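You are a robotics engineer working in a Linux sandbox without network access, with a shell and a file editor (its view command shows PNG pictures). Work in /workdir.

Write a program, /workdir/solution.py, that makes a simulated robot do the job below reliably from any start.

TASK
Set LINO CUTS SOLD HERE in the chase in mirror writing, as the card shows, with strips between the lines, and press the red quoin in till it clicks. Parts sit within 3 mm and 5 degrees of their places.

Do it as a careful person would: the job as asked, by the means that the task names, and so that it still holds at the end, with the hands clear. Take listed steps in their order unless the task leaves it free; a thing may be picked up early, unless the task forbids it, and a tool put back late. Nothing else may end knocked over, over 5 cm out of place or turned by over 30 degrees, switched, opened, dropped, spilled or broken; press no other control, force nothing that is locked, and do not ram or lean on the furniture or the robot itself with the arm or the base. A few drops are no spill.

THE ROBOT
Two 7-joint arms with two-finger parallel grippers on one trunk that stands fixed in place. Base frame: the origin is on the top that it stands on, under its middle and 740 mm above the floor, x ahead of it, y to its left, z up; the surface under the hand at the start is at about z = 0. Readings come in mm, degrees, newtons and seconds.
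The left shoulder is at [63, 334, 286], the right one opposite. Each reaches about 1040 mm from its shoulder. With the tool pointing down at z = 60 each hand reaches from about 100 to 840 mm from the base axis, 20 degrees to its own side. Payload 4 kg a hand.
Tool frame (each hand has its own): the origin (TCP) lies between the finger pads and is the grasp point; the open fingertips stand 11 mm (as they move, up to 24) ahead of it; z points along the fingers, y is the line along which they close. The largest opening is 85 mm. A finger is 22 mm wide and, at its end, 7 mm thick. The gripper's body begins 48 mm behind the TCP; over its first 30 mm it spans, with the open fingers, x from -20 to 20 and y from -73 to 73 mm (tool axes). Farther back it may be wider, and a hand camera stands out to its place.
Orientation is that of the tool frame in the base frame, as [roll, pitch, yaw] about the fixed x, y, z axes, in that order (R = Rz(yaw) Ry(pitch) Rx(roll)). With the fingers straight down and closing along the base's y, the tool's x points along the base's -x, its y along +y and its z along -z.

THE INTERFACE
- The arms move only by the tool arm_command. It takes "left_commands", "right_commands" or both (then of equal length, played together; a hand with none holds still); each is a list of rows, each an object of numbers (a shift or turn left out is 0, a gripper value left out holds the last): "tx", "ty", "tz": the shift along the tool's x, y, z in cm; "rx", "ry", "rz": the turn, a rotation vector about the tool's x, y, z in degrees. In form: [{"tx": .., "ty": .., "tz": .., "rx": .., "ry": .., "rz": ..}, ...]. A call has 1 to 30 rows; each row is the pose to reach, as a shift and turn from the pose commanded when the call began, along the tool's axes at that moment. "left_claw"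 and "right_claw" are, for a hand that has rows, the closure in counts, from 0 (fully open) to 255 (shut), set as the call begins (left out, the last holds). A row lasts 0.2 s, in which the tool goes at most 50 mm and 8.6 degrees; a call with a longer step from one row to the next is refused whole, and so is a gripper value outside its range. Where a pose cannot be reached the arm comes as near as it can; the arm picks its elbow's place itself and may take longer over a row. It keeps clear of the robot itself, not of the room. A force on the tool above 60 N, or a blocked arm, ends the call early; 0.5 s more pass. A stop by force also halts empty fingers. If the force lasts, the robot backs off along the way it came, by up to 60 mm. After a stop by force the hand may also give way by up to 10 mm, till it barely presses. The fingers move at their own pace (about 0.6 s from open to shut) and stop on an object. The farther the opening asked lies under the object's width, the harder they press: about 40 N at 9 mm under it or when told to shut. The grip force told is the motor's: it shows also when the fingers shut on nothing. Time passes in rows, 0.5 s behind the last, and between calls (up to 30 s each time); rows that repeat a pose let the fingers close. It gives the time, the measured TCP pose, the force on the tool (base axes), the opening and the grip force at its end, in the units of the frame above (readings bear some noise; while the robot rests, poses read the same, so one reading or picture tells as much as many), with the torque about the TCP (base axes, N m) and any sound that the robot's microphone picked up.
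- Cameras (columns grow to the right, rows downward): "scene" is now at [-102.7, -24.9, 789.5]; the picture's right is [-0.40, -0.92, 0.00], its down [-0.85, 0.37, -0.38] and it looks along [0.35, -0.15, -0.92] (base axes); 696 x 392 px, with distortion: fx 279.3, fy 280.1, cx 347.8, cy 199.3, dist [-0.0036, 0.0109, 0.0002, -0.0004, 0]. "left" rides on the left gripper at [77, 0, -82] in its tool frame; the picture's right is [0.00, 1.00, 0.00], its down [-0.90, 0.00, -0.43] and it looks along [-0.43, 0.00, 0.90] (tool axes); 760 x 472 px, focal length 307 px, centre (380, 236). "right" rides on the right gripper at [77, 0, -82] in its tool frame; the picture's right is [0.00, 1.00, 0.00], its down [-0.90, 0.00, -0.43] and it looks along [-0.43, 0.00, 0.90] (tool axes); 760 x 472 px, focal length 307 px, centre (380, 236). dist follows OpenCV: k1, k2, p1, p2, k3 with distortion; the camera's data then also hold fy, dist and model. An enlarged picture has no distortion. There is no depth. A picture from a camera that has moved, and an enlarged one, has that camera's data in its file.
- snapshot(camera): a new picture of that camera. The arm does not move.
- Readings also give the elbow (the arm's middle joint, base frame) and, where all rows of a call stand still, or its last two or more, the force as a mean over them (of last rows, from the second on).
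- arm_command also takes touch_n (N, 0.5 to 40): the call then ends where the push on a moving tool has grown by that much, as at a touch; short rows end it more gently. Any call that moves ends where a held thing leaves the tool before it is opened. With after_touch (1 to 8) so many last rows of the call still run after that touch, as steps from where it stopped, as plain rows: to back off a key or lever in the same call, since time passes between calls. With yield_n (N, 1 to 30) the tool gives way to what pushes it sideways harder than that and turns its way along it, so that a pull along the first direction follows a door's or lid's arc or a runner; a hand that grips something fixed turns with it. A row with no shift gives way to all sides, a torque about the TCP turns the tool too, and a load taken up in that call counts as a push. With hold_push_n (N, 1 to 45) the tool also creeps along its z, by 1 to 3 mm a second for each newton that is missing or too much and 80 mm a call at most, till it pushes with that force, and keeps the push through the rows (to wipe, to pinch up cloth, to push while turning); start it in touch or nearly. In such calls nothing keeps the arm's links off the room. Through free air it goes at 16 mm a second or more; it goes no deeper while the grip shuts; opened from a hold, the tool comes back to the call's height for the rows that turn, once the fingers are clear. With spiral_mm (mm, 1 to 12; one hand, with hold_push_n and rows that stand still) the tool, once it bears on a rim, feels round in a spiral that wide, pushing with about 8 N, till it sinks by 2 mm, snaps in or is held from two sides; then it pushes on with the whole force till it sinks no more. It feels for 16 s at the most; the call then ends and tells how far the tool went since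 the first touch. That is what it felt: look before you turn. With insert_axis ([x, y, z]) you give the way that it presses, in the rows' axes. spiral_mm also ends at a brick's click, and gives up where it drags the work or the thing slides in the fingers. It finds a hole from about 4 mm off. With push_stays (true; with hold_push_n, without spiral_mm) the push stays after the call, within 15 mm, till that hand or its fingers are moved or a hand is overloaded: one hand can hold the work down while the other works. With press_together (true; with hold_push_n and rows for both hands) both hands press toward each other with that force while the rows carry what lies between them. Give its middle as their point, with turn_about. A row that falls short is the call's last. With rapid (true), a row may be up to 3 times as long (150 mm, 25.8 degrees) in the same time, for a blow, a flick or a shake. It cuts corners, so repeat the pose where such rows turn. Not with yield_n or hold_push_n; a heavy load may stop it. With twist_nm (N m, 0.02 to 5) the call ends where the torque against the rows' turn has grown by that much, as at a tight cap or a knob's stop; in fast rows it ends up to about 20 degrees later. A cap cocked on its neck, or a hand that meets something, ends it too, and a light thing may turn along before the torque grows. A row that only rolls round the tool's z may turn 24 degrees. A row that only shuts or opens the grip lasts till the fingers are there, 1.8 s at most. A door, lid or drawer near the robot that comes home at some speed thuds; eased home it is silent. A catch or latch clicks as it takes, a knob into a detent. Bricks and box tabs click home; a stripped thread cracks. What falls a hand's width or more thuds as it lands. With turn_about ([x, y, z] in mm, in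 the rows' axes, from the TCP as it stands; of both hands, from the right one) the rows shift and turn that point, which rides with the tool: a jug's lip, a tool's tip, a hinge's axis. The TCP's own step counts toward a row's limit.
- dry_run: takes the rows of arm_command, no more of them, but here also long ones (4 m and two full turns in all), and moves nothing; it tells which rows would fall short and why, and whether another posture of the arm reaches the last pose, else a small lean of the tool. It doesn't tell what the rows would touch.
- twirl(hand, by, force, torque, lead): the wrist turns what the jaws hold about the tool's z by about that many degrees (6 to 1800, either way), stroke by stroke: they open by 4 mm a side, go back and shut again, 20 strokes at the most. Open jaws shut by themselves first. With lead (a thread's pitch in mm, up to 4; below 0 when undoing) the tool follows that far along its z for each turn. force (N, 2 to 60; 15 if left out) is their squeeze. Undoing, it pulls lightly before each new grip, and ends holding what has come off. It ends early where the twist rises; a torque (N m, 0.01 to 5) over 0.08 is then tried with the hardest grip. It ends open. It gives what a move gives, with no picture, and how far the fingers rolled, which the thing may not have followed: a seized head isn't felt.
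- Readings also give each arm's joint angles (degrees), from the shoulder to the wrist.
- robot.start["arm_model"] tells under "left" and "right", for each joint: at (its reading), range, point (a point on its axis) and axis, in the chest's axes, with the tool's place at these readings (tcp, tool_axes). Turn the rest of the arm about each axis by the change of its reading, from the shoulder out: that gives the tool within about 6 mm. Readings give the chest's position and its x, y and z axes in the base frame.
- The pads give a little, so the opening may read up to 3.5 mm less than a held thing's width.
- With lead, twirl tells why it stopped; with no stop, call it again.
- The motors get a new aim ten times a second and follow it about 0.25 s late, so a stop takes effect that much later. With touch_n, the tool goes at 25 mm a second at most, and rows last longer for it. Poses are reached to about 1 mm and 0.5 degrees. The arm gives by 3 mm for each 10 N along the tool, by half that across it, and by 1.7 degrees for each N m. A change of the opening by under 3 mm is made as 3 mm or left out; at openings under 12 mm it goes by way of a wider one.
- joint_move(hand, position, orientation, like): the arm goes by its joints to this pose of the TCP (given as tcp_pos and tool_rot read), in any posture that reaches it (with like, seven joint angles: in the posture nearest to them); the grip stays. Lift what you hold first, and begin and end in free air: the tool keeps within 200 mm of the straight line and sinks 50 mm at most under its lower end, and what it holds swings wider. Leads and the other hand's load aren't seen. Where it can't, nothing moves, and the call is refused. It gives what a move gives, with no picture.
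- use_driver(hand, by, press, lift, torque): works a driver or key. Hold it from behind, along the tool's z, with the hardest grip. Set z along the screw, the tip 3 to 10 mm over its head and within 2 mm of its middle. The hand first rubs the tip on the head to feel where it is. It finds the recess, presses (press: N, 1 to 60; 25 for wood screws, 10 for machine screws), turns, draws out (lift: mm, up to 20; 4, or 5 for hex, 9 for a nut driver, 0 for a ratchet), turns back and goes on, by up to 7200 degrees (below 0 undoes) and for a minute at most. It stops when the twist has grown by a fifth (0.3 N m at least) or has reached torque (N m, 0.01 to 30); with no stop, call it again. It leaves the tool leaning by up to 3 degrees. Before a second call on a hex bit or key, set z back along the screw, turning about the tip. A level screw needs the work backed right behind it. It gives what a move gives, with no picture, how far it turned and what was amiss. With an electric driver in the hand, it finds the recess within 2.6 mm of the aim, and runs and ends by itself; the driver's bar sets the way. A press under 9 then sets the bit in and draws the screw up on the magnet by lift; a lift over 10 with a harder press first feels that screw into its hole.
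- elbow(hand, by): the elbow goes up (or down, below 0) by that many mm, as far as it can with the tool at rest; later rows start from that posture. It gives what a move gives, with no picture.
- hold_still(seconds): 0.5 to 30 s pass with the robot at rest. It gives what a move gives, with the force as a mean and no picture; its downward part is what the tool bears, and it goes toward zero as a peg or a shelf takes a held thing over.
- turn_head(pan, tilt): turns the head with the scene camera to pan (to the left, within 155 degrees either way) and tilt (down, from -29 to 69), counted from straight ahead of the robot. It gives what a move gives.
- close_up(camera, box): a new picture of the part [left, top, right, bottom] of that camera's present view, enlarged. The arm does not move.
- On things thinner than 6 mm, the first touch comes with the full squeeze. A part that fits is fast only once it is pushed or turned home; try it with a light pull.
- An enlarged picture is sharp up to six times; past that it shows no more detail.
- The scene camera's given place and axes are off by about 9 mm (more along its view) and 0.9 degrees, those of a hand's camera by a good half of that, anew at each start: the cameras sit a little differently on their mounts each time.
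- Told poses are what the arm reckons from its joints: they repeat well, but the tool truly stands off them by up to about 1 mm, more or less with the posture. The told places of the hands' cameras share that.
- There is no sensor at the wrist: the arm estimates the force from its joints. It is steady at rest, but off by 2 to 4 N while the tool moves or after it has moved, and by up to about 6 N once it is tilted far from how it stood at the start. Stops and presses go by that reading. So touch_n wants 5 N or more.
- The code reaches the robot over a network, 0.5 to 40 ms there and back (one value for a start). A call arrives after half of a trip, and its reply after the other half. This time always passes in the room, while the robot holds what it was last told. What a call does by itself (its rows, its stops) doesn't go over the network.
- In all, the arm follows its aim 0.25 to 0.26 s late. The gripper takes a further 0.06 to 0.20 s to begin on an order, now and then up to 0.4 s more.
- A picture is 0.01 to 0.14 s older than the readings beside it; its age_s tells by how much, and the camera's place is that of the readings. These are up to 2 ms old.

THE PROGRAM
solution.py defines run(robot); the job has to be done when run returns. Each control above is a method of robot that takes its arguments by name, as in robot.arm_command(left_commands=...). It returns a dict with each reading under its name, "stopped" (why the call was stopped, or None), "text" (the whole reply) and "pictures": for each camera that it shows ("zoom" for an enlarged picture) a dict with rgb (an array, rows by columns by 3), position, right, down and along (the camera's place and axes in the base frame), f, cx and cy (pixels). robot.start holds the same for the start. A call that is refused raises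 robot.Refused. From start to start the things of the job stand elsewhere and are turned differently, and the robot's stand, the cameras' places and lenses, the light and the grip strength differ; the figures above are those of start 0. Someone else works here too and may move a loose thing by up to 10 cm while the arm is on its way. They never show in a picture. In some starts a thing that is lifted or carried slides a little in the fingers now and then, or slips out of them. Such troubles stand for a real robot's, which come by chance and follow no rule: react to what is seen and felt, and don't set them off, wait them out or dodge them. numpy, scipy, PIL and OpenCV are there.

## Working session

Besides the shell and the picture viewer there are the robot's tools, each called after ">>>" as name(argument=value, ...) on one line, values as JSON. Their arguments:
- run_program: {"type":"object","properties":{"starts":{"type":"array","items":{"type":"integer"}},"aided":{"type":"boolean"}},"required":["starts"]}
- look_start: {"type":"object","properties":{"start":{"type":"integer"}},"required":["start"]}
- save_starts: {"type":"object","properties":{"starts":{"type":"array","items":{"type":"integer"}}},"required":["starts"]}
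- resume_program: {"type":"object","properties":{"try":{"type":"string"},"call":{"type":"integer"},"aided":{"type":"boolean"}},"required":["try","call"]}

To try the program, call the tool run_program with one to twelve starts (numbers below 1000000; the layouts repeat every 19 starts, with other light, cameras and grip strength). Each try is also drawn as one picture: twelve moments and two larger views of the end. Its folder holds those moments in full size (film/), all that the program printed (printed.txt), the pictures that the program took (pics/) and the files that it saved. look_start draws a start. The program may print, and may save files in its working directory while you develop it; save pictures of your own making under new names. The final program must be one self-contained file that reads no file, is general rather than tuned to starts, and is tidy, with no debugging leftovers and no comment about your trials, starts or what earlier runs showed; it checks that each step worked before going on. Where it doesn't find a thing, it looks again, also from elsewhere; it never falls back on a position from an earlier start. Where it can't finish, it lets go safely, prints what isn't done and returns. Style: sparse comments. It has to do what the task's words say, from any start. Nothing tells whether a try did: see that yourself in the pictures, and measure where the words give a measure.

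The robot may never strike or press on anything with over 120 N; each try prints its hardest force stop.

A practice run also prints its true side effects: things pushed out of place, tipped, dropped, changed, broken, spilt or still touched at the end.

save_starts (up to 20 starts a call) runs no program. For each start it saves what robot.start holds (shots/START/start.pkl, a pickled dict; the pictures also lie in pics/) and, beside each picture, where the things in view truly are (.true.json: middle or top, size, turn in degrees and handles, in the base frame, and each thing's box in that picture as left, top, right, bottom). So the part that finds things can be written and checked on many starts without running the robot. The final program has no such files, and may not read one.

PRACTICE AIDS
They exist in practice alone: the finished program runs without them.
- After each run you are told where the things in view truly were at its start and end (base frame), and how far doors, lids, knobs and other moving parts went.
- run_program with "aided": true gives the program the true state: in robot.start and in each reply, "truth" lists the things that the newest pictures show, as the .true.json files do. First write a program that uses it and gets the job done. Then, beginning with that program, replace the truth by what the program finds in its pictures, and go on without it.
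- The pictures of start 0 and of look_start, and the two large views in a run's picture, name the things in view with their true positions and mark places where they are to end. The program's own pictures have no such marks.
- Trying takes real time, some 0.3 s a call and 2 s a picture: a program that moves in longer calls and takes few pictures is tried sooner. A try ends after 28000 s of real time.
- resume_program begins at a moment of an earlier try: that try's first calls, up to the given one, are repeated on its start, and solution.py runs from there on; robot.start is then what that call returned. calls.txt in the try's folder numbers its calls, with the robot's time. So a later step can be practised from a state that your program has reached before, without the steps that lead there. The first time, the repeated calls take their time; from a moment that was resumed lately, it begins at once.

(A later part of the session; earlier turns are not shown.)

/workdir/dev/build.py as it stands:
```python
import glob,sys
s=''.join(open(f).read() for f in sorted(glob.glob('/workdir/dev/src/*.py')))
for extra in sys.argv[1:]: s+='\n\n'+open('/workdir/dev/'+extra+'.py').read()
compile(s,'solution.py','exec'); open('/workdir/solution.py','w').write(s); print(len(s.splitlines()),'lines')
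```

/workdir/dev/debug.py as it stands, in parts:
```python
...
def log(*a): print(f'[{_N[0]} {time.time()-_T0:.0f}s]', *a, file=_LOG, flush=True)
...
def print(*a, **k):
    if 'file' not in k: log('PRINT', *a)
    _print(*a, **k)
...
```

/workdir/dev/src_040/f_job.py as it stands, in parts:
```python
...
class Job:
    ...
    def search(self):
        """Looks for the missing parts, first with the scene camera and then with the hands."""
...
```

View /workdir/pics/a.png

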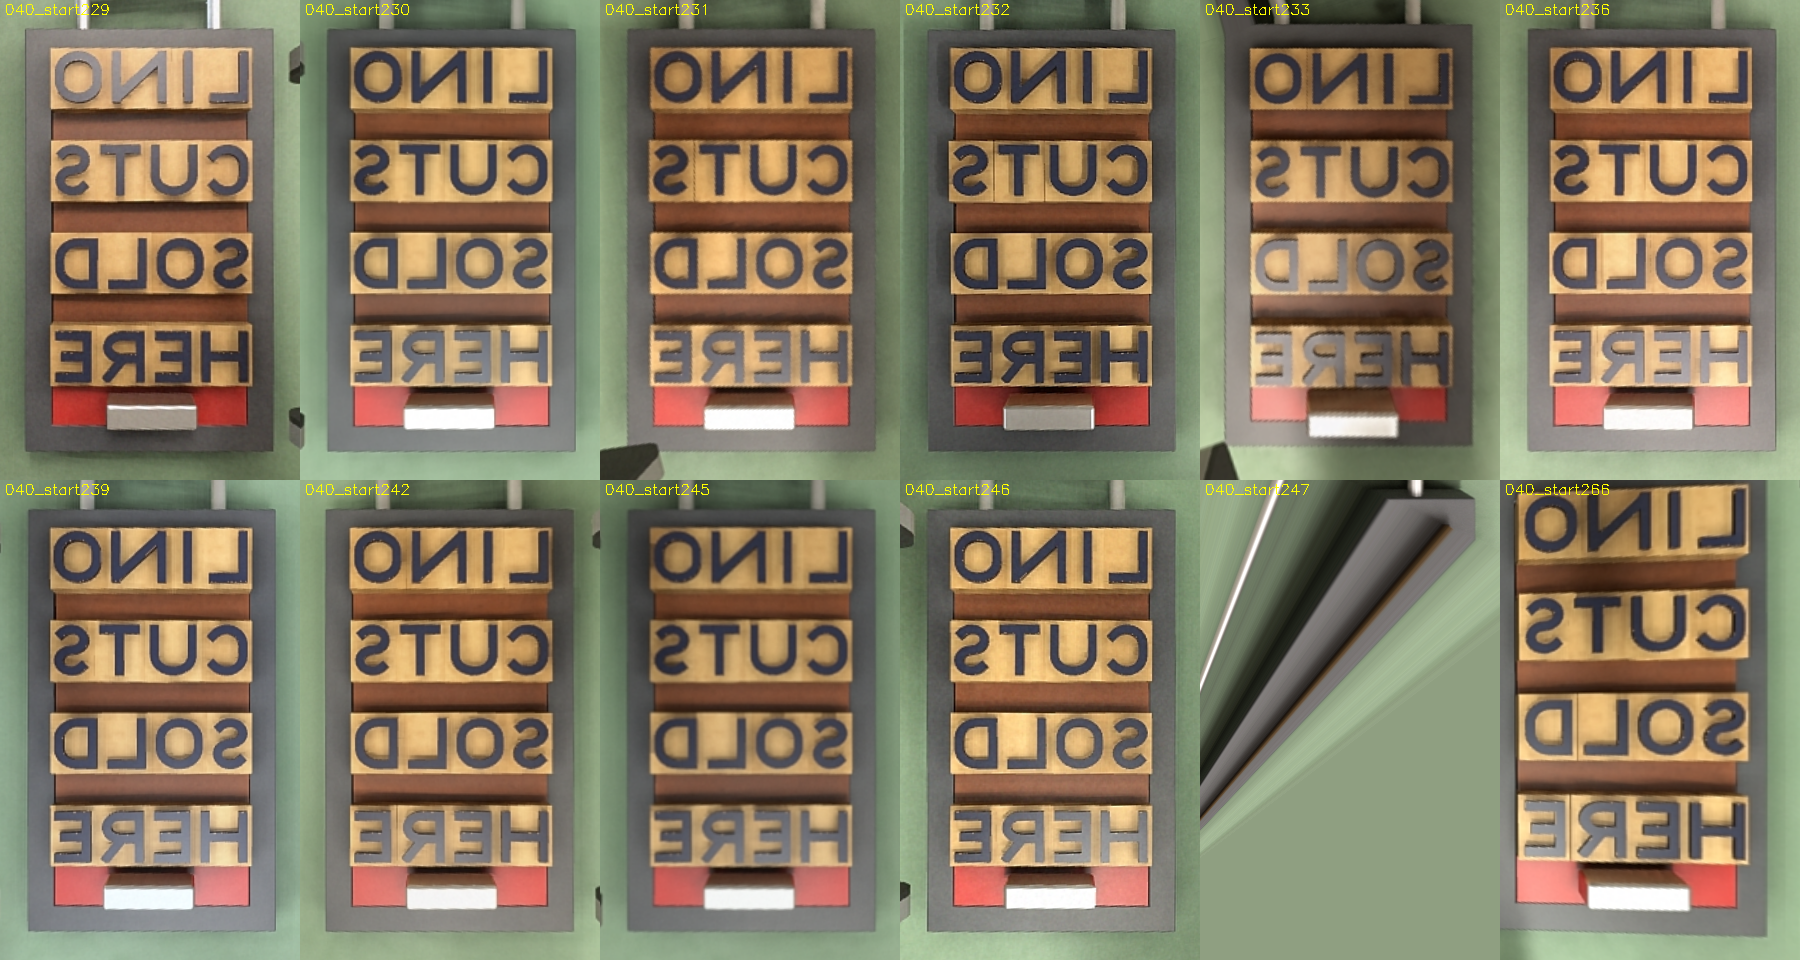

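```bash
cd /workdir && sed -n '119,123p' runs/040_start239/log.txt | cut -c1-420; cat dev/ends.py; grep -h "stopped in row" runs/040_*/log.txt | grep "touch_n': 12" | sed 's/ q \[[^]]*\]//' | cut -c1-175 | head -30
```

```text
[121 200s]   HELD later N [ 0.06  0.16  0.17  0.01 -0.17  0.11] [0.88, 0.88, 0.13, 0.27, 0.08, 0.08, 0.06, 0.0]
[122 201s]     r 3  [376.9, -92.1, 67.0] [180.0, -0.7, 89.9] F [-0.9, 1.2, -1.2] gap 29.9 q [ 20  35 -23 114  22  34  32] 
[123 203s]     r 17 {'touch_n': 12} [377.8, -92.5, 47.5] [-179.5, -1.2, 90.9] F [-0.1, -1.0, 0.2] gap 29.9 q [ 20  38 -22 115  24  32  33] {'stopped': "stopped in row 16 (right hand): the force on the tool changed by as much as was asked; the commanded pose now lies on the row's line, as far along as the tool got"}
[124 204s]     r 3 {'right_claw': 142} [377.8, -92.5, 47.4] [-179.4, -1.2, 90.9] F [0.1, -0.7, 0.0] gap 38.0 q [ 20  38 -22 115  24  32  33] 
[125 205s]     r 3  [377.7, -92.9, 65.3] [-179.5, -1.2, 90.9] F [1.2, 1.2, -2.4] gap 38.0 q [ 18  35 -24 114  22  34  34] 
# last hand view of each try, rectified over the chase
exec(open('/workdir/dev/lib.py').read())
import re
ims=[]
for run in sorted(sum([glob.glob(f'/workdir/runs/{a}*') for a in sys.argv[1:]],[])):
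    s=int(run.split('start')[1])%19; ch=[x for k,x in truth(s) if k=='chase'][0]@frame(y=-16.3)
    files=sorted([f for f in glob.glob(f'{run}/pics/*.png') if 'zoom' not in f and 'scene' not in f],key=lambda f:int(f.split('/')[-1].split('_')[0]))
    p=loadpic(files[-1]); v=View(p,np.zeros(6),np.ones(3,np.float32)); c,sh=v.fit(chase_edges(-60),ch,(15,9,5,3,1.5),(50,50,5,1,1,30))
    x,y=np.meshgrid(np.arange(-75,75,.5),np.arange(120,-120,-.5))
    im=sample(v.rgb,v.project(apply(c,np.dstack([x,y,0*x+26])))).astype(np.uint8)[:,:,::-1].copy()
    cv2.putText(im,run.split('/')[-1],(4,14),0,0.5,(0,255,255),1); ims.append(im)
montage(ims,min(6,len(ims)))
[123 203s]     r 17 {'touch_n': 12} [377.8, -92.5, 47.5] [-179.5, -1.2, 90.9] F [-0.1, -1.0, 0.2] gap 29.9 {'stopped': "stopped in row 16 (right hand): the force on the tool c
```

```bash
cd /workdir && awk 'length>120' dev/src/*.py; cp -r dev/src dev/src_041 && python3 dev/build.py debug
```

```text
2050 lines
```

>>> run_program(starts=[247,141,145,209,300,301,302,303,304,305,306,307])

```text
start 247: the program ran to its end; ended at 1004 s after 556 calls; force stops 0; side effects: none; picture: runs/042_start247/film.png
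truly, at the start (base frame, mm): type chase middle [247.0, -77.0, 9.0], turned -95.0 degrees; letter l block middle [176.0, -346.0, 12.0], turned -63.0 degrees; letter i block middle [137.0, -196.0, 12.0], turned 11.0 degrees; letter n block middle [124.0, 182.0, 12.0], turned -32.0 degrees; letter o block middle [290.0, -315.0, 12.0], turned -100.0 degrees; spacing strip middle [322.0, 67.0, 6.0], turned 34.0 degrees; letter c block middle [187.0, 132.0, 12.0], turned -141.0 degrees; letter u block middle [247.0, 195.0, 12.0], turned 163.0 degrees; letter t block middle [353.0, -313.0, 12.0], turned -9.0 degrees; letter s block middle [300.0, 253.0, 12.0], turned -160.0 degrees; spacing strip middle [381.0, 151.0, 6.0], turned -170.0 degrees; letter s block middle [178.0, 75.0, 12.0], turned -136.0 degrees; letter o block middle [488.0, -319.0, 12.0], turned 8.0 degrees; letter l block middle [243.0, -437.0, 12.0], turned 101.0 degrees; letter d block middle [314.0, -370.0, 12.0], turned -176.0 degrees; spacing strip middle [391.0, -228.0, 6.0], turned -62.0 degrees
truly, at the end (base frame, mm): type chase middle [247.0, -77.0, 9.0], turned -95.0 degrees; letter l block middle [308.0, -121.0, 18.0], turned -95.0 degrees; letter i block middle [309.0, -101.0, 18.0], turned -95.0 degrees; letter n block middle [311.0, -77.0, 18.0], turned 85.0 degrees; letter o block middle [314.0, -47.0, 18.0], turned 85.0 degrees; spacing strip middle [242.0, -77.0, 12.0], turned -95.0 degrees; letter c block middle [262.0, -116.0, 18.0], turned -95.0 degrees; letter u block middle [264.0, -90.0, 18.0], turned -95.0 degrees; letter t block middle [266.0, -63.0, 18.0], turned -95.0 degrees; letter s block middle [216.0, -114.0, 18.0], turned 85.0 degrees; spacing strip middle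 [196.0, -73.0, 12.0], turned 85.0 degrees; letter s block middle [268.0, -40.0, 18.0], turned 85.0 degrees; letter o block middle [218.0, -89.0, 18.0], turned -95.0 degrees; letter l block middle [220.0, -63.0, 18.0], turned -95.0 degrees; letter d block middle [222.0, -38.0, 18.0], turned -95.0 degrees; spacing strip middle [288.0, -81.0, 12.0], turned -95.0 degrees
Trying again: the L does not sit well in the fingers.
Trying again: the H slipped out of the fingers.
Done: the lines are set and the quoin has clicked in.
calls 556, 892 s

start 141: the program ran to its end; ended at 462 s after 259 calls; force stops 0; side effects: none; picture: runs/042_start141/film.png
truly, at the start (base frame, mm): type chase middle [300.0, -138.0, 9.0], turned -88.0 degrees; letter i block middle [545.0, -381.0, 12.0], turned 59.0 degrees; letter n block middle [159.0, 141.0, 12.0], turned 72.0 degrees; letter o block middle [499.0, -328.0, 12.0], turned -75.0 degrees; spacing strip middle [414.0, 2.0, 6.0], turned -94.0 degrees; letter c block middle [140.0, 41.0, 12.0], turned 157.0 degrees; letter u block middle [357.0, -13.0, 12.0], turned 77.0 degrees; letter t block middle [189.0, -435.0, 12.0], turned 53.0 degrees; letter s block middle [334.0, 277.0, 12.0], turned -144.0 degrees; spacing strip middle [409.0, 138.0, 6.0], turned -80.0 degrees; letter s block middle [200.0, -254.0, 12.0], turned 92.0 degrees; letter o block middle [75.0, -232.0, 12.0], turned 12.0 degrees; letter l block middle [443.0, -297.0, 12.0], turned 92.0 degrees; letter d block middle [368.0, -371.0, 12.0], turned 24.0 degrees; spacing strip middle [261.0, -358.0, 6.0], turned -76.0 degrees; letter h block middle [313.0, -252.0, 12.0], turned 137.0 degrees
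truly, at the end (base frame, mm): type chase middle [300.0, -138.0, 9.0], turned -88.0 degrees; letter l block middle [136.0, -424.0, 12.0], turned -159.0 degrees; letter i block middle [562.0, -373.0, 8.0], turned -51.0 degrees; letter n block middle [159.0, 141.0, 12.0], turned 72.0 degrees; letter o block middle [271.0, 4.0, 12.0], turned 133.0 degrees; spacing strip middle [414.0, 2.0, 6.0], turned -94.0 degrees; letter c block middle [140.0, 41.0, 12.0], turned 157.0 degrees; letter u block middle [357.0, -13.0, 12.0], turned 77.0 degrees; letter t block middle [189.0, -435.0, 12.0], turned 53.0 degrees; letter s block middle [334.0, 277.0, 12.0], turned -144.0 degrees; spacing strip middle [409.0, 138.0, 6.0], turned -80.0 degrees; letter s block middle [200.0, -254.0, 12.0], turned 92.0 degrees; letter o block middle [75.0, -232.0, 12.0], turned 12.0 degrees; letter l block middle [366.0, -173.0, 18.0], turned -88.0 degrees; letter d block middle [368.0, -371.0, 12.0], turned 24.0 degrees; spacing strip middle [261.0, -358.0, 6.0], turned -76.0 degrees
Trying again: the I slipped out of the fingers.
Not done: no hand can get at the I. Not in place: I, N, O, strip, C, U, T, S, strip, S, O, L, D, strip, H, E, R, E, quoin.
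calls 259, 433 s

start 145: the program ran to its end; ended at 1039 s after 623 calls; force stops 0; side effects: none; picture: runs/042_start145/film.png
truly, at the start (base frame, mm): type chase middle [501.0, 19.0, 9.0], turned 0.0 degrees; letter l block middle [891.0, 102.0, 12.0], turned 2.0 degrees; letter i block middle [668.0, 120.0, 12.0], turned 86.0 degrees; letter n block middle [432.0, -225.0, 12.0], turned 87.0 degrees; letter o block middle [871.0, -107.0, 12.0], turned -73.0 degrees; spacing strip middle [349.0, 42.0, 6.0], turned -173.0 degrees; letter c block middle [182.0, -88.0, 12.0], turned -91.0 degrees; letter u block middle [245.0, 56.0, 12.0], turned 95.0 degrees; letter t block middle [730.0, -84.0, 12.0], turned 14.0 degrees; letter s block middle [455.0, -146.0, 12.0], turned -13.0 degrees; spacing strip middle [215.0, -25.0, 6.0], turned -33.0 degrees; letter s block middle [190.0, 56.0, 12.0], turned 135.0 degrees; letter o block middle [614.0, -127.0, 12.0], turned -174.0 degrees; letter l block middle [292.0, -15.0, 12.0], turned 164.0 degrees; letter d block middle [600.0, -43.0, 12.0], turned -100.0 degrees; spacing strip middle [664.0, 51.0, 6.0], turned 12.0 degrees
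truly, at the end (base frame, mm): type chase middle [501.0, 19.0, 9.0], turned 0.0 degrees; letter l block middle [489.0, -9.0, 18.0], turned 0.0 degrees; letter i block middle [519.0, 83.0, 18.0], turned 0.0 degrees; letter n block middle [495.0, 83.0, 18.0], turned 0.0 degrees; letter o block middle [515.0, -9.0, 18.0], turned -180.0 degrees; spacing strip middle [501.0, 60.0, 12.0], turned -180.0 degrees; letter c block middle [539.0, 38.0, 18.0], turned 0.0 degrees; letter u block middle [512.0, 37.0, 18.0], turned 0.0 degrees; letter t block middle [486.0, 37.0, 18.0], turned 0.0 degrees; letter s block middle [540.0, -8.0, 18.0], turned -180.0 degrees; spacing strip middle [501.0, 14.0, 12.0], turned -180.0 degrees; letter s block middle [462.0, 37.0, 18.0], turned -180.0 degrees; letter o block middle [465.0, 83.0, 18.0], turned -180.0 degrees; letter l block middle [539.0, 84.0, 18.0], turned 0.0 degrees; letter d block middle [464.0, -9.0, 18.0], turned 0.0 degrees; spacing strip middle [501.0, -32.0, 12.0], turned 0.0 degrees
Done: the lines are set and the quoin has clicked in.
calls 623, 860 s

start 209: the program ran to its end; ended at 949 s after 523 calls; force stops 0; side effects: none; picture: runs/042_start209/film.png
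truly, at the start (base frame, mm): type chase middle [247.0, -77.0, 9.0], turned -95.0 degrees; letter l block middle [176.0, -346.0, 12.0], turned -63.0 degrees; letter i block middle [137.0, -196.0, 12.0], turned 11.0 degrees; letter n block middle [124.0, 182.0, 12.0], turned -32.0 degrees; letter o block middle [290.0, -315.0, 12.0], turned -100.0 degrees; spacing strip middle [322.0, 68.0, 6.0], turned 34.0 degrees; letter c block middle [186.0, 132.0, 12.0], turned -141.0 degrees; letter u block middle [247.0, 195.0, 12.0], turned 163.0 degrees; letter t block middle [353.0, -313.0, 12.0], turned -8.0 degrees; letter s block middle [300.0, 253.0, 12.0], turned -160.0 degrees; spacing strip middle [381.0, 151.0, 6.0], turned -170.0 degrees; letter s block middle [178.0, 75.0, 12.0], turned -136.0 degrees; letter o block middle [488.0, -319.0, 12.0], turned 8.0 degrees; letter l block middle [243.0, -436.0, 12.0], turned 101.0 degrees; letter d block middle [314.0, -370.0, 12.0], turned -176.0 degrees; spacing strip middle [391.0, -228.0, 6.0], turned -62.0 degrees
truly, at the end (base frame, mm): type chase middle [247.0, -77.0, 9.0], turned -95.0 degrees; letter l block middle [308.0, -121.0, 18.0], turned -95.0 degrees; letter i block middle [309.0, -101.0, 18.0], turned -95.0 degrees; letter n block middle [311.0, -77.0, 18.0], turned 85.0 degrees; letter o block middle [314.0, -47.0, 18.0], turned 85.0 degrees; spacing strip middle [242.0, -77.0, 12.0], turned -95.0 degrees; letter c block middle [262.0, -116.0, 18.0], turned -95.0 degrees; letter u block middle [264.0, -90.0, 18.0], turned -95.0 degrees; letter t block middle [266.0, -63.0, 18.0], turned -95.0 degrees; letter s block middle [216.0, -114.0, 18.0], turned 85.0 degrees; spacing strip middle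 [196.0, -73.0, 12.0], turned 85.0 degrees; letter s block middle [268.0, -40.0, 18.0], turned 85.0 degrees; letter o block middle [218.0, -89.0, 18.0], turned -95.0 degrees; letter l block middle [220.0, -63.0, 18.0], turned -95.0 degrees; letter d block middle [222.0, -38.0, 18.0], turned -95.0 degrees; spacing strip middle [288.0, -81.0, 12.0], turned -95.0 degrees
Done: the lines are set and the quoin has clicked in.
calls 523, 849 s

start 300: the program ran to its end; ended at 1173 s after 616 calls; force stops 0; side effects: none; picture: runs/042_start300/film.png
truly, at the start (base frame, mm): type chase middle [340.0, -153.0, 9.0], turned -90.0 degrees; letter i block middle [226.0, -257.0, 12.0], turned -148.0 degrees; letter n block middle [266.0, 2.0, 12.0], turned 138.0 degrees; letter o block middle [248.0, -376.0, 12.0], turned -44.0 degrees; spacing strip middle [361.0, 31.0, 6.0], turned -102.0 degrees; letter c block middle [119.0, -127.0, 12.0], turned 79.0 degrees; letter u block middle [223.0, 61.0, 12.0], turned -102.0 degrees; letter t block middle [444.0, -273.0, 12.0], turned -120.0 degrees; letter s block middle [174.0, 134.0, 12.0], turned 152.0 degrees; spacing strip middle [382.0, 175.0, 6.0], turned 60.0 degrees; letter s block middle [205.0, 257.0, 12.0], turned -124.0 degrees; letter o block middle [331.0, -567.0, 12.0], turned 122.0 degrees; letter l block middle [457.0, -52.0, 12.0], turned -48.0 degrees; letter d block middle [345.0, -263.0, 12.0], turned 19.0 degrees; spacing strip middle [393.0, -289.0, 6.0], turned -93.0 degrees; letter h block middle [442.0, 36.0, 12.0], turned 80.0 degrees
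truly, at the end (base frame, mm): type chase middle [340.0, -153.0, 9.0], turned -90.0 degrees; letter l block middle [312.0, -142.0, 18.0], turned -90.0 degrees; letter i block middle [404.0, -172.0, 18.0], turned 90.0 degrees; letter n block middle [404.0, -148.0, 18.0], turned -90.0 degrees; letter o block middle [312.0, -168.0, 18.0], turned 90.0 degrees; spacing strip middle [381.0, -154.0, 12.0], turned 90.0 degrees; letter c block middle [359.0, -191.0, 18.0], turned -90.0 degrees; letter u block middle [358.0, -165.0, 18.0], turned -90.0 degrees; letter t block middle [358.0, -138.0, 18.0], turned -90.0 degrees; letter s block middle [358.0, -114.0, 18.0], turned -90.0 degrees; spacing strip middle [335.0, -154.0, 12.0], turned -90.0 degrees; letter s block middle [313.0, -193.0, 18.0], turned 90.0 degrees; letter o block middle [404.0, -118.0, 18.0], turned -90.0 degrees; letter l block middle [405.0, -192.0, 18.0], turned -90.0 degrees; letter d block middle [312.0, -117.0, 18.0], turned -90.0 degrees; spacing strip middle [289.0, -154.0, 12.0], turned 90.0 degrees
Done: the lines are set and the quoin has clicked in.
calls 616, 980 s

start 301: the program ran to its end; ended at 1103 s after 621 calls; force stops 0; side effects: none; picture: runs/042_start301/film.png
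truly, at the start (base frame, mm): type chase middle [321.0, 138.0, 9.0], turned -97.0 degrees; letter l block middle [190.0, -42.0, 12.0], turned 82.0 degrees; letter i block middle [230.0, -139.0, 12.0], turned 22.0 degrees; letter n block middle [288.0, 293.0, 12.0], turned 9.0 degrees; letter o block middle [315.0, -339.0, 12.0], turned 2.0 degrees; spacing strip middle [360.0, 318.0, 6.0], turned -100.0 degrees; letter c block middle [307.0, 464.0, 12.0], turned -170.0 degrees; letter u block middle [459.0, 261.0, 12.0], turned -40.0 degrees; letter t block middle [188.0, -193.0, 12.0], turned -129.0 degrees; spacing strip middle [437.0, 434.0, 6.0], turned 55.0 degrees; letter s block middle [321.0, 403.0, 12.0], turned -71.0 degrees; letter o block middle [117.0, -139.0, 12.0], turned -111.0 degrees; letter l block middle [285.0, -31.0, 12.0], turned -18.0 degrees; letter d block middle [370.0, -292.0, 12.0], turned -179.0 degrees; spacing strip middle [432.0, -38.0, 6.0], turned 177.0 degrees; letter h block middle [234.0, 363.0, 12.0], turned -91.0 degrees
truly, at the end (base frame, mm): type chase middle [321.0, 138.0, 9.0], turned -97.0 degrees; letter l block middle [380.0, 92.0, 18.0], turned -97.0 degrees; letter i block middle [383.0, 112.0, 18.0], turned -97.0 degrees; letter n block middle [385.0, 136.0, 18.0], turned -97.0 degrees; letter o block middle [389.0, 166.0, 18.0], turned 83.0 degrees; spacing strip middle [270.0, 144.0, 12.0], turned -97.0 degrees; letter c block middle [335.0, 98.0, 18.0], turned -97.0 degrees; letter u block middle [338.0, 125.0, 18.0], turned -97.0 degrees; letter t block middle [341.0, 151.0, 18.0], turned -97.0 degrees; letter s block middle [289.0, 102.0, 18.0], turned 83.0 degrees; spacing strip middle [316.0, 138.0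, 12.0], turned -97.0 degrees; letter s block middle [343.0, 174.0, 18.0], turned 83.0 degrees; letter o block middle [292.0, 127.0, 18.0], turned -97.0 degrees; letter l block middle [295.0, 153.0, 18.0], turned -97.0 degrees; letter d block middle [297.0, 178.0, 18.0], turned -97.0 degrees; spacing strip middle [362.0, 133.0, 12.0], turned -97.0 degrees
Trying again: the S slipped out of the fingers.
Done: the lines are set and the quoin has clicked in.
calls 621, 904 s

start 302: the program ran to its end; ended at 1194 s after 665 calls; force stops 0; side effects: none; picture: runs/042_start302/film.png
truly, at the start (base frame, mm): type chase middle [500.0, 16.0, 9.0], turned 0.0 degrees; letter l block middle [734.0, 116.0, 12.0], turned 24.0 degrees; letter i block middle [816.0, -104.0, 12.0], turned 167.0 degrees; letter n block middle [237.0, 188.0, 12.0], turned -61.0 degrees; letter o block middle [628.0, -135.0, 12.0], turned -157.0 degrees; spacing strip middle [363.0, 97.0, 6.0], turned 10.0 degrees; letter c block middle [322.0, -243.0, 12.0], turned 109.0 degrees; letter u block middle [156.0, -78.0, 12.0], turned -80.0 degrees; letter t block middle [933.0, -63.0, 12.0], turned 95.0 degrees; letter s block middle [252.0, 111.0, 12.0], turned 151.0 degrees; spacing strip middle [246.0, -26.0, 6.0], turned -69.0 degrees; letter s block middle [507.0, -205.0, 12.0], turned 21.0 degrees; letter o block middle [681.0, -36.0, 12.0], turned -80.0 degrees; letter l block middle [344.0, -161.0, 12.0], turned 46.0 degrees; letter d block middle [747.0, -63.0, 12.0], turned -102.0 degrees; spacing strip middle [630.0, 58.0, 6.0], turned -31.0 degrees
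truly, at the end (base frame, mm): type chase middle [500.0, 16.0, 9.0], turned 0.0 degrees; letter l block middle [489.0, -11.0, 18.0], turned 0.0 degrees; letter i block middle [519.0, 81.0, 18.0], turned 0.0 degrees; letter n block middle [495.0, 81.0, 18.0], turned -180.0 degrees; letter o block middle [465.0, 81.0, 18.0], turned -180.0 degrees; spacing strip middle [501.0, 58.0, 12.0], turned 0.0 degrees; letter c block middle [538.0, 35.0, 18.0], turned 0.0 degrees; letter u block middle [512.0, 35.0, 18.0], turned 0.0 degrees; letter t block middle [485.0, 35.0, 18.0], turned 0.0 degrees; letter s block middle [540.0, -11.0, 18.0], turned 0.0 degrees; spacing strip middle [501.0, 12.0, 12.0], turned -180.0 degrees; letter s block middle [462.0, 35.0, 18.0], turned 0.0 degrees; letter o block middle [515.0, -11.0, 18.0], turned -180.0 degrees; letter l block middle [539.0, 81.0, 18.0], turned 0.0 degrees; letter d block middle [464.0, -11.0, 18.0], turned 0.0 degrees; spacing strip middle [501.0, -34.0, 12.0], turned -180.0 degrees
Trying again: the fingers did not close squarely on the N.
Trying again: the E does not sit well in the fingers.
Done: the lines are set and the quoin has clicked in.
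calls 665, 959 s

start 303: the program ran to its end; ended at 1731 s after 1042 calls; force stops 0; side effects: none; picture: runs/042_start303/film.png
truly, at the start (base frame, mm): type chase middle [300.0, -41.0, 9.0], turned -54.0 degrees; letter l block middle [304.0, -367.0, 12.0], turned 47.0 degrees; letter i block middle [508.0, -237.0, 12.0], turned 117.0 degrees; letter n block middle [108.0, -170.0, 12.0], turned -142.0 degrees; letter o block middle [392.0, -455.0, 12.0], turned 97.0 degrees; spacing strip middle [223.0, 96.0, 6.0], turned -45.0 degrees; letter c block middle [80.0, -44.0, 12.0], turned -56.0 degrees; letter u block middle [180.0, 51.0, 12.0], turned -132.0 degrees; letter t block middle [483.0, -78.0, 12.0], turned 82.0 degrees; letter s block middle [107.0, 91.0, 12.0], turned -49.0 degrees; spacing strip middle [179.0, 214.0, 6.0], turned -134.0 degrees; letter s block middle [14.0, 113.0, 12.0], turned -101.0 degrees; letter o block middle [607.0, -175.0, 12.0], turned 57.0 degrees; letter l block middle [342.0, -234.0, 12.0], turned -28.0 degrees; letter d block middle [354.0, -298.0, 12.0], turned 136.0 degrees; spacing strip middle [464.0, -156.0, 6.0], turned -39.0 degrees
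truly, at the end (base frame, mm): type chase middle [300.0, -41.0, 9.0], turned -54.0 degrees; letter l block middle [271.0, -47.0, 18.0], turned -54.0 degrees; letter i block middle [363.0, -18.0, 18.0], turned -54.0 degrees; letter n block middle [349.0, 2.0, 18.0], turned 126.0 degrees; letter o block middle [286.0, -69.0, 18.0], turned -54.0 degrees; spacing strip middle [296.0, -43.0, 12.0], turned 126.0 degrees; letter c block middle [337.0, -61.0, 18.0], turned -54.0 degrees; letter u block middle [322.0, -39.0, 18.0], turned -54.0 degrees; letter t block middle [306.0, -18.0, 18.0], turned -54.0 degrees; letter s block middle [292.0, 2.0, 18.0], turned -54.0 degrees; spacing strip middle [259.0, -71.0, 12.0], turned 126.0 degrees; letter s block middle [301.0, -89.0, 18.0], turned 126.0 degrees; letter o block middle [332.0, 26.0, 18.0], turned -54.0 degrees; letter l block middle [375.0, -34.0, 18.0], turned -54.0 degrees; letter d block middle [256.0, -27.0, 18.0], turned -54.0 degrees; spacing strip middle [334.0, -17.0, 12.0], turned 126.0 degrees
Trying again: the T slipped out of the fingers.
Trying again: the L slipped out of the fingers.
Trying again: the R slipped out of the fingers.
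Trying again: the quoin slipped out of the fingers.
Done: the lines are set and the quoin has clicked in.
calls 1042, 1385 s

start 304: the program ran to its end; ended at 942 s after 523 calls; force stops 0; side effects: none; picture: runs/042_start304/film.png
truly, at the start (base frame, mm): type chase middle [247.0, -77.0, 9.0], turned -95.0 degrees; letter l block middle [176.0, -346.0, 12.0], turned -63.0 degrees; letter i block middle [137.0, -196.0, 12.0], turned 11.0 degrees; letter n block middle [124.0, 182.0, 12.0], turned -32.0 degrees; letter o block middle [290.0, -315.0, 12.0], turned -100.0 degrees; spacing strip middle [322.0, 68.0, 6.0], turned 34.0 degrees; letter c block middle [186.0, 132.0, 12.0], turned -141.0 degrees; letter u block middle [247.0, 195.0, 12.0], turned 163.0 degrees; letter t block middle [353.0, -313.0, 12.0], turned -8.0 degrees; letter s block middle [300.0, 253.0, 12.0], turned -160.0 degrees; spacing strip middle [381.0, 151.0, 6.0], turned -170.0 degrees; letter s block middle [178.0, 75.0, 12.0], turned -136.0 degrees; letter o block middle [488.0, -319.0, 12.0], turned 8.0 degrees; letter l block middle [243.0, -436.0, 12.0], turned 101.0 degrees; letter d block middle [314.0, -370.0, 12.0], turned -176.0 degrees; spacing strip middle [391.0, -228.0, 6.0], turned -62.0 degrees
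truly, at the end (base frame, mm): type chase middle [247.0, -77.0, 9.0], turned -95.0 degrees; letter l block middle [308.0, -121.0, 18.0], turned -95.0 degrees; letter i block middle [309.0, -101.0, 18.0], turned -95.0 degrees; letter n block middle [311.0, -77.0, 18.0], turned 85.0 degrees; letter o block middle [314.0, -47.0, 18.0], turned 85.0 degrees; spacing strip middle [242.0, -76.0, 12.0], turned -95.0 degrees; letter c block middle [262.0, -116.0, 18.0], turned -95.0 degrees; letter u block middle [264.0, -90.0, 18.0], turned -95.0 degrees; letter t block middle [266.0, -63.0, 18.0], turned -95.0 degrees; letter s block middle [216.0, -114.0, 18.0], turned 85.0 degrees; spacing strip middle [196.0, -73.0, 12.0], turned 85.0 degrees; letter s block middle [268.0, -40.0, 18.0], turned 85.0 degrees; letter o block middle [218.0, -89.0, 18.0], turned -95.0 degrees; letter l block middle [220.0, -63.0, 18.0], turned -95.0 degrees; letter d block middle [222.0, -37.0, 18.0], turned -95.0 degrees; spacing strip middle [288.0, -81.0, 12.0], turned -95.0 degrees
Done: the lines are set and the quoin has clicked in.
calls 523, 849 s

start 305: the program ran to its end; ended at 1030 s after 565 calls; force stops 0; side effects: none; picture: runs/042_start305/film.png
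truly, at the start (base frame, mm): type chase middle [323.0, 96.0, 9.0], turned 91.0 degrees; letter l block middle [227.0, 324.0, 12.0], turned 35.0 degrees; letter i block middle [433.0, -51.0, 12.0], turned -5.0 degrees; letter n block middle [425.0, 336.0, 12.0], turned 13.0 degrees; letter o block middle [212.0, -244.0, 12.0], turned 71.0 degrees; spacing strip middle [347.0, 273.0, 6.0], turned -112.0 degrees; letter c block middle [65.0, 203.0, 12.0], turned 103.0 degrees; letter u block middle [425.0, 419.0, 12.0], turned 140.0 degrees; letter t block middle [160.0, 127.0, 12.0], turned -85.0 degrees; letter s block middle [148.0, 226.0, 12.0], turned 73.0 degrees; spacing strip middle [355.0, 432.0, 6.0], turned -75.0 degrees; letter s block middle [197.0, -3.0, 12.0], turned -165.0 degrees; letter o block middle [145.0, -20.0, 12.0], turned -158.0 degrees; letter l block middle [458.0, -120.0, 12.0], turned -24.0 degrees; letter d block middle [435.0, -210.0, 12.0], turned -37.0 degrees; spacing strip middle [335.0, -63.0, 6.0], turned -100.0 degrees
truly, at the end (base frame, mm): type chase middle [323.0, 96.0, 9.0], turned 91.0 degrees; letter l block middle [258.0, 133.0, 18.0], turned 91.0 degrees; letter i block middle [258.0, 113.0, 18.0], turned -89.0 degrees; letter n block middle [258.0, 89.0, 18.0], turned 91.0 degrees; letter o block middle [259.0, 58.0, 18.0], turned 91.0 degrees; spacing strip middle [327.0, 96.0, 12.0], turned -89.0 degrees; letter c block middle [304.0, 133.0, 18.0], turned 91.0 degrees; letter u block middle [304.0, 107.0, 18.0], turned 91.0 degrees; letter t block middle [305.0, 80.0, 18.0], turned 91.0 degrees; letter s block middle [350.0, 136.0, 18.0], turned 91.0 degrees; spacing strip middle [373.0, 97.0, 12.0], turned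 -89.0 degrees; letter s block middle [305.0, 57.0, 18.0], turned 91.0 degrees; letter o block middle [350.0, 111.0, 18.0], turned -89.0 degrees; letter l block middle [351.0, 85.0, 18.0], turned 91.0 degrees; letter d block middle [351.0, 60.0, 18.0], turned 91.0 degrees; spacing strip middle [281.0, 95.0, 12.0], turned -89.0 degrees
Done: the lines are set and the quoin has clicked in.
calls 565, 848 s

start 306: the program ran to its end; ended at 1115 s after 662 calls; force stops 0; side effects: none; picture: runs/042_start306/film.png
truly, at the start (base frame, mm): type chase middle [507.0, 3.0, 9.0], turned -1.0 degrees; letter l block middle [632.0, 167.0, 12.0], turned 145.0 degrees; letter i block middle [713.0, -114.0, 12.0], turned -79.0 degrees; letter n block middle [344.0, -52.0, 12.0], turned -114.0 degrees; letter o block middle [734.0, -189.0, 12.0], turned 120.0 degrees; spacing strip middle [367.0, 68.0, 6.0], turned 11.0 degrees; letter c block middle [371.0, 144.0, 12.0], turned 125.0 degrees; letter u block middle [366.0, 9.0, 12.0], turned 147.0 degrees; letter t block middle [662.0, -155.0, 12.0], turned -171.0 degrees; letter s block middle [270.0, -6.0, 12.0], turned 120.0 degrees; spacing strip middle [156.0, 107.0, 6.0], turned 136.0 degrees; letter s block middle [238.0, -74.0, 12.0], turned -12.0 degrees; letter o block middle [892.0, 84.0, 12.0], turned 157.0 degrees; letter l block middle [788.0, 1.0, 12.0], turned 15.0 degrees; letter d block middle [644.0, 24.0, 12.0], turned 34.0 degrees; spacing strip middle [647.0, 91.0, 6.0], turned 19.0 degrees
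truly, at the end (base frame, mm): type chase middle [507.0, 3.0, 9.0], turned -1.0 degrees; letter l block middle [547.0, 66.0, 18.0], turned -1.0 degrees; letter i block middle [527.0, 67.0, 18.0], turned 179.0 degrees; letter n block middle [503.0, 67.0, 18.0], turned 179.0 degrees; letter o block middle [473.0, 68.0, 18.0], turned -1.0 degrees; spacing strip middle [508.0, 44.0, 12.0], turned -1.0 degrees; letter c block middle [545.0, 20.0, 18.0], turned -1.0 degrees; letter u block middle [519.0, 21.0, 18.0], turned -1.0 degrees; letter t block middle [492.0, 21.0, 18.0], turned -1.0 degrees; letter s block middle [469.0, 22.0, 18.0], turned 179.0 degrees; spacing strip middle [507.0, -2.0, 12.0], turned -1.0 degrees; letter s block middle [546.0, -26.0, 18.0], turned 179.0 degrees; letter o block middle [521.0, -25.0, 18.0], turned -1.0 degrees; letter l block middle [495.0, -25.0, 18.0], turned -1.0 degrees; letter d block middle [470.0, -24.0, 18.0], turned -1.0 degrees; spacing strip middle [506.0, -48.0, 12.0], turned -1.0 degrees
Done: the lines are set and the quoin has clicked in.
calls 662, 928 s

start 307: the program ran to its end; ended at 1480 s after 762 calls; force stops 0; side effects: none; picture: runs/042_start307/film.png
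truly, at the start (base frame, mm): type chase middle [329.0, -248.0, 9.0], turned -90.0 degrees; letter n block middle [147.0, -66.0, 12.0], turned 152.0 degrees; letter o block middle [435.0, -381.0, 12.0], turned -89.0 degrees; spacing strip middle [420.0, -92.0, 6.0], turned 97.0 degrees; letter c block middle [331.0, -117.0, 12.0], turned 22.0 degrees; letter u block middle [176.0, 75.0, 12.0], turned -164.0 degrees; letter t block middle [88.0, -618.0, 12.0], turned 79.0 degrees; letter s block middle [186.0, 6.0, 12.0], turned -165.0 degrees; spacing strip middle [376.0, 38.0, 6.0], turned -120.0 degrees; letter s block middle [113.0, -178.0, 12.0], turned -134.0 degrees; letter o block middle [244.0, -430.0, 12.0], turned -86.0 degrees; letter l block middle [105.0, -568.0, 12.0], turned -13.0 degrees; letter d block middle [347.0, -506.0, 12.0], turned -78.0 degrees; spacing strip middle [287.0, -353.0, 6.0], turned -163.0 degrees; letter h block middle [149.0, -283.0, 12.0], turned -88.0 degrees; letter r block middle [252.0, -82.0, 12.0], turned -62.0 degrees
truly, at the end (base frame, mm): type chase middle [329.0, -248.0, 9.0], turned -90.0 degrees; letter l block middle [301.0, -236.0, 18.0], turned -90.0 degrees; letter i block middle [393.0, -266.0, 18.0], turned 90.0 degrees; letter n block middle [393.0, -242.0, 18.0], turned -90.0 degrees; letter o block middle [393.0, -212.0, 18.0], turned 90.0 degrees; spacing strip middle [370.0, -248.0, 12.0], turned 90.0 degrees; letter c block middle [348.0, -286.0, 18.0], turned -90.0 degrees; letter u block middle [347.0, -259.0, 18.0], turned -90.0 degrees; letter t block middle [347.0, -233.0, 18.0], turned -90.0 degrees; letter s block middle [347.0, -209.0, 18.0], turned -90.0 degrees; spacing strip middle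 [324.0, -248.0, 12.0], turned 90.0 degrees; letter s block middle [302.0, -288.0, 18.0], turned 90.0 degrees; letter o block middle [301.0, -263.0, 18.0], turned 90.0 degrees; letter l block middle [394.0, -286.0, 18.0], turned -90.0 degrees; letter d block middle [301.0, -211.0, 18.0], turned -90.0 degrees; spacing strip middle [278.0, -249.0, 12.0], turned 90.0 degrees
Trying again: the U slipped out of the fingers.
Trying again: the O does not sit well in the fingers.
Done: the lines are set and the quoin has clicked in.
calls 762, 1202 s
```

```bash
cd /workdir; ls runs | grep 04[12]; grep -v "^\[[0-9]* [0-9]*s\]     " runs/042_start141/log.txt | cut -c1-170 | sed -n 1,140p
```

```text
042_start141
042_start145
042_start209
042_start247
042_start300
042_start301
042_start302
042_start303
042_start304
042_start305
042_start306
042_start307
[0 0s] get_bearings 
[11 40s] calibrate_hand left
[26 62s] calibrate_hand -> [0.51 4.27 2.79 0.44 0.32 0.29] [ 284.1 -137.6    0.   -88. ] True
[26 62s] calibrate_hand right
[44 86s] calibrate_hand -> [ 2.21 -5.06  1.97 -0.18 -0.25  0.08] [ 283.9 -138.1    0.   -88.1] True
[49 97s] find_card 
[49 97s] get_bearings -> scene [ -6.01  -6.68 -10.81   0.01   1.05   0.12] boards {'card': array([ 494., -488.,    0.,  -91.]), 'sheet': array([498., -62.,   0., -97.])} 
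[49 97s] search ['L', 'I', 'N', 'O', 'strip', 'C', 'U', 'T', 'S', 'D', 'H', 'E', 'R', 'quoin']
[49 97s] look_around scene
[59 113s] identify_stray wood [ 198.5 -434.5   12. ]
[59 116s] identify_stray -> T [ 191.5 -438.5    0.    56. ] slant 0.0
[59 116s] identify_stray quoin [ 426.5 -527.5   12. ]
[59 117s] identify_stray -> quoin [ 421.5 -502.2   11.   -68. ] slant 90.0
[59 117s] identify_stray quoin [ 201.5 -140.5   12. ]
[59 117s] look_around -> 19 E(259,-474,-85) I(548,-381,59) D(371,-372,25) O(502,-327,106) L(446,-297,92) S(201,-255,93) H(315,-253,137) O(76,-234,13) U(358,-11,78) C(139,
[63 125s] look_around right
[65 128s] identify_stray wood [ 138.5 -413.5   12. ]
[65 128s] identify_stray -> L [ 137.5 -425.5    0.  -158. ] slant 0.0
[65 128s] look_around -> 20 E(259,-474,-85) I(548,-381,59) D(370,-371,25) O(502,-327,106) L(446,-297,92) S(201,-254,93) H(315,-253,137) O(75,-233,13) U(358,-11,78) C(139,
[65 128s] survey L [ 137.5 -425.5   10. ] slant 0
[96 155s] survey -> L [ 135.86 -423.75   11.  ] slant 0 z [0. 0. 1.]
[96 155s] fetch L
[100 172s] approach right L [ 445.8 -296.9   -0.    91.7] tool [ 446. -301.   32.   92.   10.    0.] open 54
[102 178s] approach -> True [ 443.4 -296.3    0.    92. ] slant 0.0
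[105 180s] put_down 
[113 195s] put_down -> [275.   0.   0. -90.] slant 0
[113 195s] approach right L [275.   0.   0. -90.] tool [275.   2.  37. -90.   0.   0.] open 54
[115 197s] approach -> True [274.4  -0.8   0.  -89.6] slant 0.0
[118 200s] place L
[119 201s]   HELD first L [ 0.43 -0.47  0.    0.    0.   -0.54] [0.56]
[123 208s]   HELD later L [-0.   -0.02  0.08 -0.02 -0.03  0.03] [0.65, 0.53, 0.35, 0.35, 0.26, 0.0, 0.0, 0.0]
[128 214s]   SET L [-0.44 -0.34  0.87] 0.86 
[128 214s] fetch I
[132 222s] fetch O
[133 227s] approach right O [ 500.1 -326.9    0.   105.3] tool [ 502. -331.   32.  -61.    9.    5.] open 54
[135 231s] approach -> True [ 499.7 -328.2    0.   105.3] slant 0.0
[138 234s] put_down 
[146 250s] put_down -> [275.   0.   0. -60.] slant 0
[146 250s] fetch I
[150 259s] fetch I
[151 265s] fetch I
[152 270s] fetch I
[153 275s] approach right I [ 545.6 -382.1    0.    59.4] tool [ 544. -373.   33.   75.  -22.   -4.] open 44
[157 281s] approach -> True [ 545.6 -382.1    0.    59.4] slant 0.0
[160 284s] put_down 
[161 285s] PRINT Trying again: the I slipped out of the fingers.
[161 285s] take_stock 
[161 285s] empty_hand 
[165 290s] look_around scene
[167 292s] identify_stray wood [ 564.5 -374.5   12. ]
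[167 292s] identify_stray -> I [ 564.5 -384.     8.    90. ] slant 90.0
[167 292s] look_around -> 19 E(259,-474,-85) D(368,-372,25) S(201,-254,93) H(312,-252,137) O(75,-233,13) U(358,-13,78) C(139,40,157) E(248,103,62) N(158,143,73) R(425,240
[170 296s]   SET L [-0.99  0.14  0.26] 1.0 
[170 296s] look_around right
[171 297s] look_around -> 19 E(259,-474,-85) D(368,-372,25) S(200,-254,93) H(314,-253,137) O(74,-233,13) U(358,-13,78) C(138,41,157) E(248,103,62) N(158,143,73) R(425,240
[171 297s] take_stock -> done 1
[171 297s] survey I [ 564.5 -374.     8. ] slant 90
[183 314s] survey -> I [ 562.45 -374.79    8.  ] slant 90 z [-0.03  1.    0.  ]
[183 314s] fetch I
[187 324s] fetch I
[188 327s] search ['I', 'N', 'O', 'strip', 'C', 'U', 'T', 'S', 'L', 'D', 'H', 'E', 'R', 'quoin']
[188 327s] look_around scene
[199 335s] identify_stray wood [ 561.5 -374.5   12. ]
[199 336s] identify_stray -> I [ 564.5 -384.     8.    90. ] slant 90.0
[199 336s] identify_stray quoin [ 426.5 -527.5   12. ]
[199 336s] identify_stray -> quoin [ 421.5 -502.2   11.   -68. ] slant 90.0
[199 336s] identify_stray quoin [ 201.5 -140.5   12. ]
[199 336s] look_around -> 18 E(259,-474,-85) T(191,-438,54) D(371,-372,25) S(201,-255,93) H(315,-253,137) O(76,-234,13) U(358,-11,78) O(271,5,134) C(139,42,157) E(248,104
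[203 343s] look_around right
[205 346s] identify_stray wood [ 138.5 -413.5   12. ]
[205 346s] identify_stray -> L [ 137.5 -425.5    0.  -158. ] slant 0.0
[205 346s] look_around -> 19 E(259,-474,-85) T(191,-438,54) D(370,-371,25) S(201,-254,93) H(315,-253,137) O(75,-233,13) U(358,-11,78) O(271,5,133) C(139,41,157) E(248,104
[205 346s] survey I [ 564.5 -374.     8. ] slant 90
[218 365s] survey -> I [ 561.88 -375.18    8.  ] slant 90 z [-0. -1.  0.]
[218 365s] fetch I
[220 371s] fetch I
[221 374s] fetch I
[222 377s] fetch I
[223 381s] fetch I
[224 384s] search ['I', 'N', 'O', 'strip', 'C', 'U', 'T', 'S', 'L', 'D', 'H', 'E', 'R', 'quoin']
[224 384s] look_around scene
[235 392s] identify_stray wood [ 564.5 -374.5   12. ]
[235 392s] identify_stray -> I [ 564.5 -384.     8.    90. ] slant 90.0
[235 392s] identify_stray quoin [ 426.5 -527.5   12. ]
[235 393s] identify_stray -> quoin [ 421.5 -502.2   11.   -68. ] slant 90.0
[235 393s] identify_stray quoin [ 201.5 -140.5   12. ]
[235 393s] look_around -> 18 E(259,-474,-85) T(191,-438,54) D(371,-372,25) S(201,-255,93) H(315,-253,137) O(76,-234,13) U(358,-11,78) O(271,5,134) C(139,42,157) E(248,104
[238 397s] look_around right
[240 399s] look_around -> 19 E(259,-474,-85) T(190,-437,54) D(371,-372,25) S(200,-254,93) H(314,-253,137) O(75,-233,13) U(358,-11,78) O(270,5,134) C(138,41,157) E(248,104
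[240 399s] survey I [ 564.5 -374.     8. ] slant 90
[253 416s] survey -> I [ 561.81 -374.54    9.75] slant 97 z [ 0.    0.99 -0.12]
[253 416s] fetch I
[255 421s] fetch I
[256 424s] fetch I
[257 427s] fetch I
[258 430s] fetch I
[259 433s] empty_hand 
[259 433s] PRINT Not done: no hand can get at the I. Not in place: I, N, O, strip, C, U, T, S, strip, S, O, L, D, strip, H, E, R, E, quoin.
```

```bash
cd /workdir && for r in 247 302 307; do echo == $r; grep -B12 "does not sit well" runs/042_start$r/log.txt | sed 's/ q \[[^]]*\]//' | cut -c1-170; done; for b in 040 042; do python3 - <<E
import glob,re,numpy as np
F=[];L=[]
for f in glob.glob('runs/${b}_*/log.txt'):
    for l in open(f):
        if m:=re.search(r'HELD (first|later) (\w+) \[.*?\] (\[.*\])',l):
            (F if m[1]=='first' else L).append(max(eval(m[3])))
print('$b',len(F),np.percentile(F,[0,1,5,25,50]).round(2),np.percentile(L,[0,1,5,25,50]).round(2))
E
done
```

```text
== 247
[360 586s]     r 7 {'touch_n': 6} [225.3, 58.3, 32.1] [-180.0, 20.0, 89.7] F [1.0, 0.2, -0.6] gap 24.0 
[361 587s]     r 3 {'right_claw': 148} [225.3, 58.3, 32.1] [-180.0, 20.0, 89.7] F [1.0, 0.2, -0.6] gap 35.5 
[362 588s]     r 6  [225.3, 58.4, 81.1] [180.0, 19.9, 89.7] F [0.9, -0.7, -2.2] gap 35.5 
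[362 588s] put_down -> [225.  50.   0. 180.] slant 0
[362 588s] approach right L [225.  50.   0. 180.] tool [226.  50.  37. 180.   0.   0.] open 54
[363 590s]     r 17 {'right_claw': 94} [226.9, 50.0, 79.3] [-179.9, -0.1, 0.0] F [-0.9, 0.3, -0.1] gap 53.8 
[364 590s] approach -> True [224.7  51.3   0.  179.4] slant 0.0
[365 591s]     r 3  [226.4, 51.4, 64.2] [-179.9, -0.1, -0.4] F [0.2, 0.5, -1.0] gap 53.8 
[366 592s]     r 8 {'touch_n': 8} [225.9, 51.3, 36.6] [-179.9, -0.1, -0.4] F [0.2, -0.2, -0.8] gap 53.8 
[367 593s]     r 3 {'right_claw': 201} [225.8, 51.3, 36.7] [-179.9, -0.1, -0.4] F [0.2, -0.1, -0.4] gap 30.1 
[367 593s] place L
[368 593s]   HELD first L [ 0. -0.  0. -0. -0.  0.] [0.42]
[368 593s] PRINT Trying again: the L does not sit well in the fingers.
== 302
[484 705s]     r 3 {'right_claw': 201} [485.5, 172.5, 37.3] [180.0, 0.0, -104.8] F [2.8, -2.1, 0.1] gap 30.1 
[484 705s] place E
[485 705s]   HELD first E [ 0.15 -0.77  0.    0.    0.   -0.56] [0.8]
[486 707s]     r 5  [485.4, 172.0, 79.0] [180.0, 0.0, -104.8] F [1.8, -1.4, -0.4] gap 30.1 
[487 711s]     r 19  [396.3, 55.1, 78.7] [-179.9, -0.1, 20.8] F [-0.1, 1.3, 0.0] gap 30.1 
[488 715s]     r 19  [604.9, -122.7, 78.6] [-179.8, -0.1, 103.3] F [0.9, 1.4, 1.5] gap 30.1 
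[489 716s]     elbow [ 12  51 -17  73  15  58  72] [605.1, -121.5, 79.1] 
[490 719s]     r 19  [533.5, -136.4, 93.2] [172.9, 4.8, -6.2] F [-0.3, -0.8, 1.4] gap 30.1 
[491 722s]     r 19  [505.7, -111.3, 87.0] [-177.9, 7.3, 60.2] F [0.7, 0.0, 0.2] gap 30.1 
[492 726s]     r 19  [505.9, -59.4, 79.8] [179.9, 0.0, -179.9] F [0.1, -0.6, 2.7] gap 30.1 
[493 727s]     elbow [ 24  43 -12  88  11  49 140] [506.2, -59.3, 79.7] 
[495 728s]   HELD later E [0. 0. 0. 0. 0. 0.] [0.42, 0.42, 0.41, 0.27, 0.26, 0.09, 0.08, 0.09]
[495 728s] PRINT Trying again: the E does not sit well in the fingers.
== 307
[419 695s] put_down -> [ 325. -125.    0.   90.] slant 0
[419 695s] approach left O [ 325. -125.    0.   90.] tool [ 325. -125.   37.   90.    0.    0.] open 54
[420 697s]     r 11  [243.3, -436.5, 237.7] [-178.6, 9.3, 7.7] F [-0.2, 1.0, -0.7] gap 39.6 
[421 698s]     r 11  [164.5, -716.9, 379.7] [179.9, 0.2, 15.3] F [-1.9, 0.1, -0.3] gap 39.6 
[422 700s]     l 18 {'left_claw': 94} [502.0, 346.7, 216.0] [180.0, 0.0, -55.6] F [2.9, -1.4, 1.9] gap 53.5 
[423 702s]     l 17 {'left_claw': 94} [325.0, -124.6, 77.8] [179.8, 0.2, -89.8] F [0.0, -0.8, 1.0] gap 54.1 
[424 702s] approach -> True [ 325.5 -124.8    0.    90.4] slant 0.0
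[425 703s]     l 3  [326.1, -124.3, 64.2] [179.7, 0.2, -89.7] F [0.5, -0.6, 0.8] gap 54.1 
[426 704s]     l 8 {'touch_n': 8} [325.3, -124.9, 37.0] [-179.7, 0.2, -89.7] F [1.3, 0.4, 1.0] gap 54.1 
[427 705s]     l 3 {'left_claw': 201} [325.3, -124.9, 37.0] [-179.7, 0.1, -89.7] F [1.4, 0.3, 0.9] gap 30.0 
[427 705s] place O
[428 706s]   HELD first O [0. 0. 0. 0. 0. 0.] [0.48]
[428 706s] PRINT Trying again: the O does not sit well in the fingers.
040 232 [0.37 0.39 0.61 0.75 0.83] [0.54 0.63 0.7  0.79 0.87]
042 228 [0.36 0.37 0.53 0.71 0.8 ] [0.42 0.51 0.61 0.73 0.82]
```

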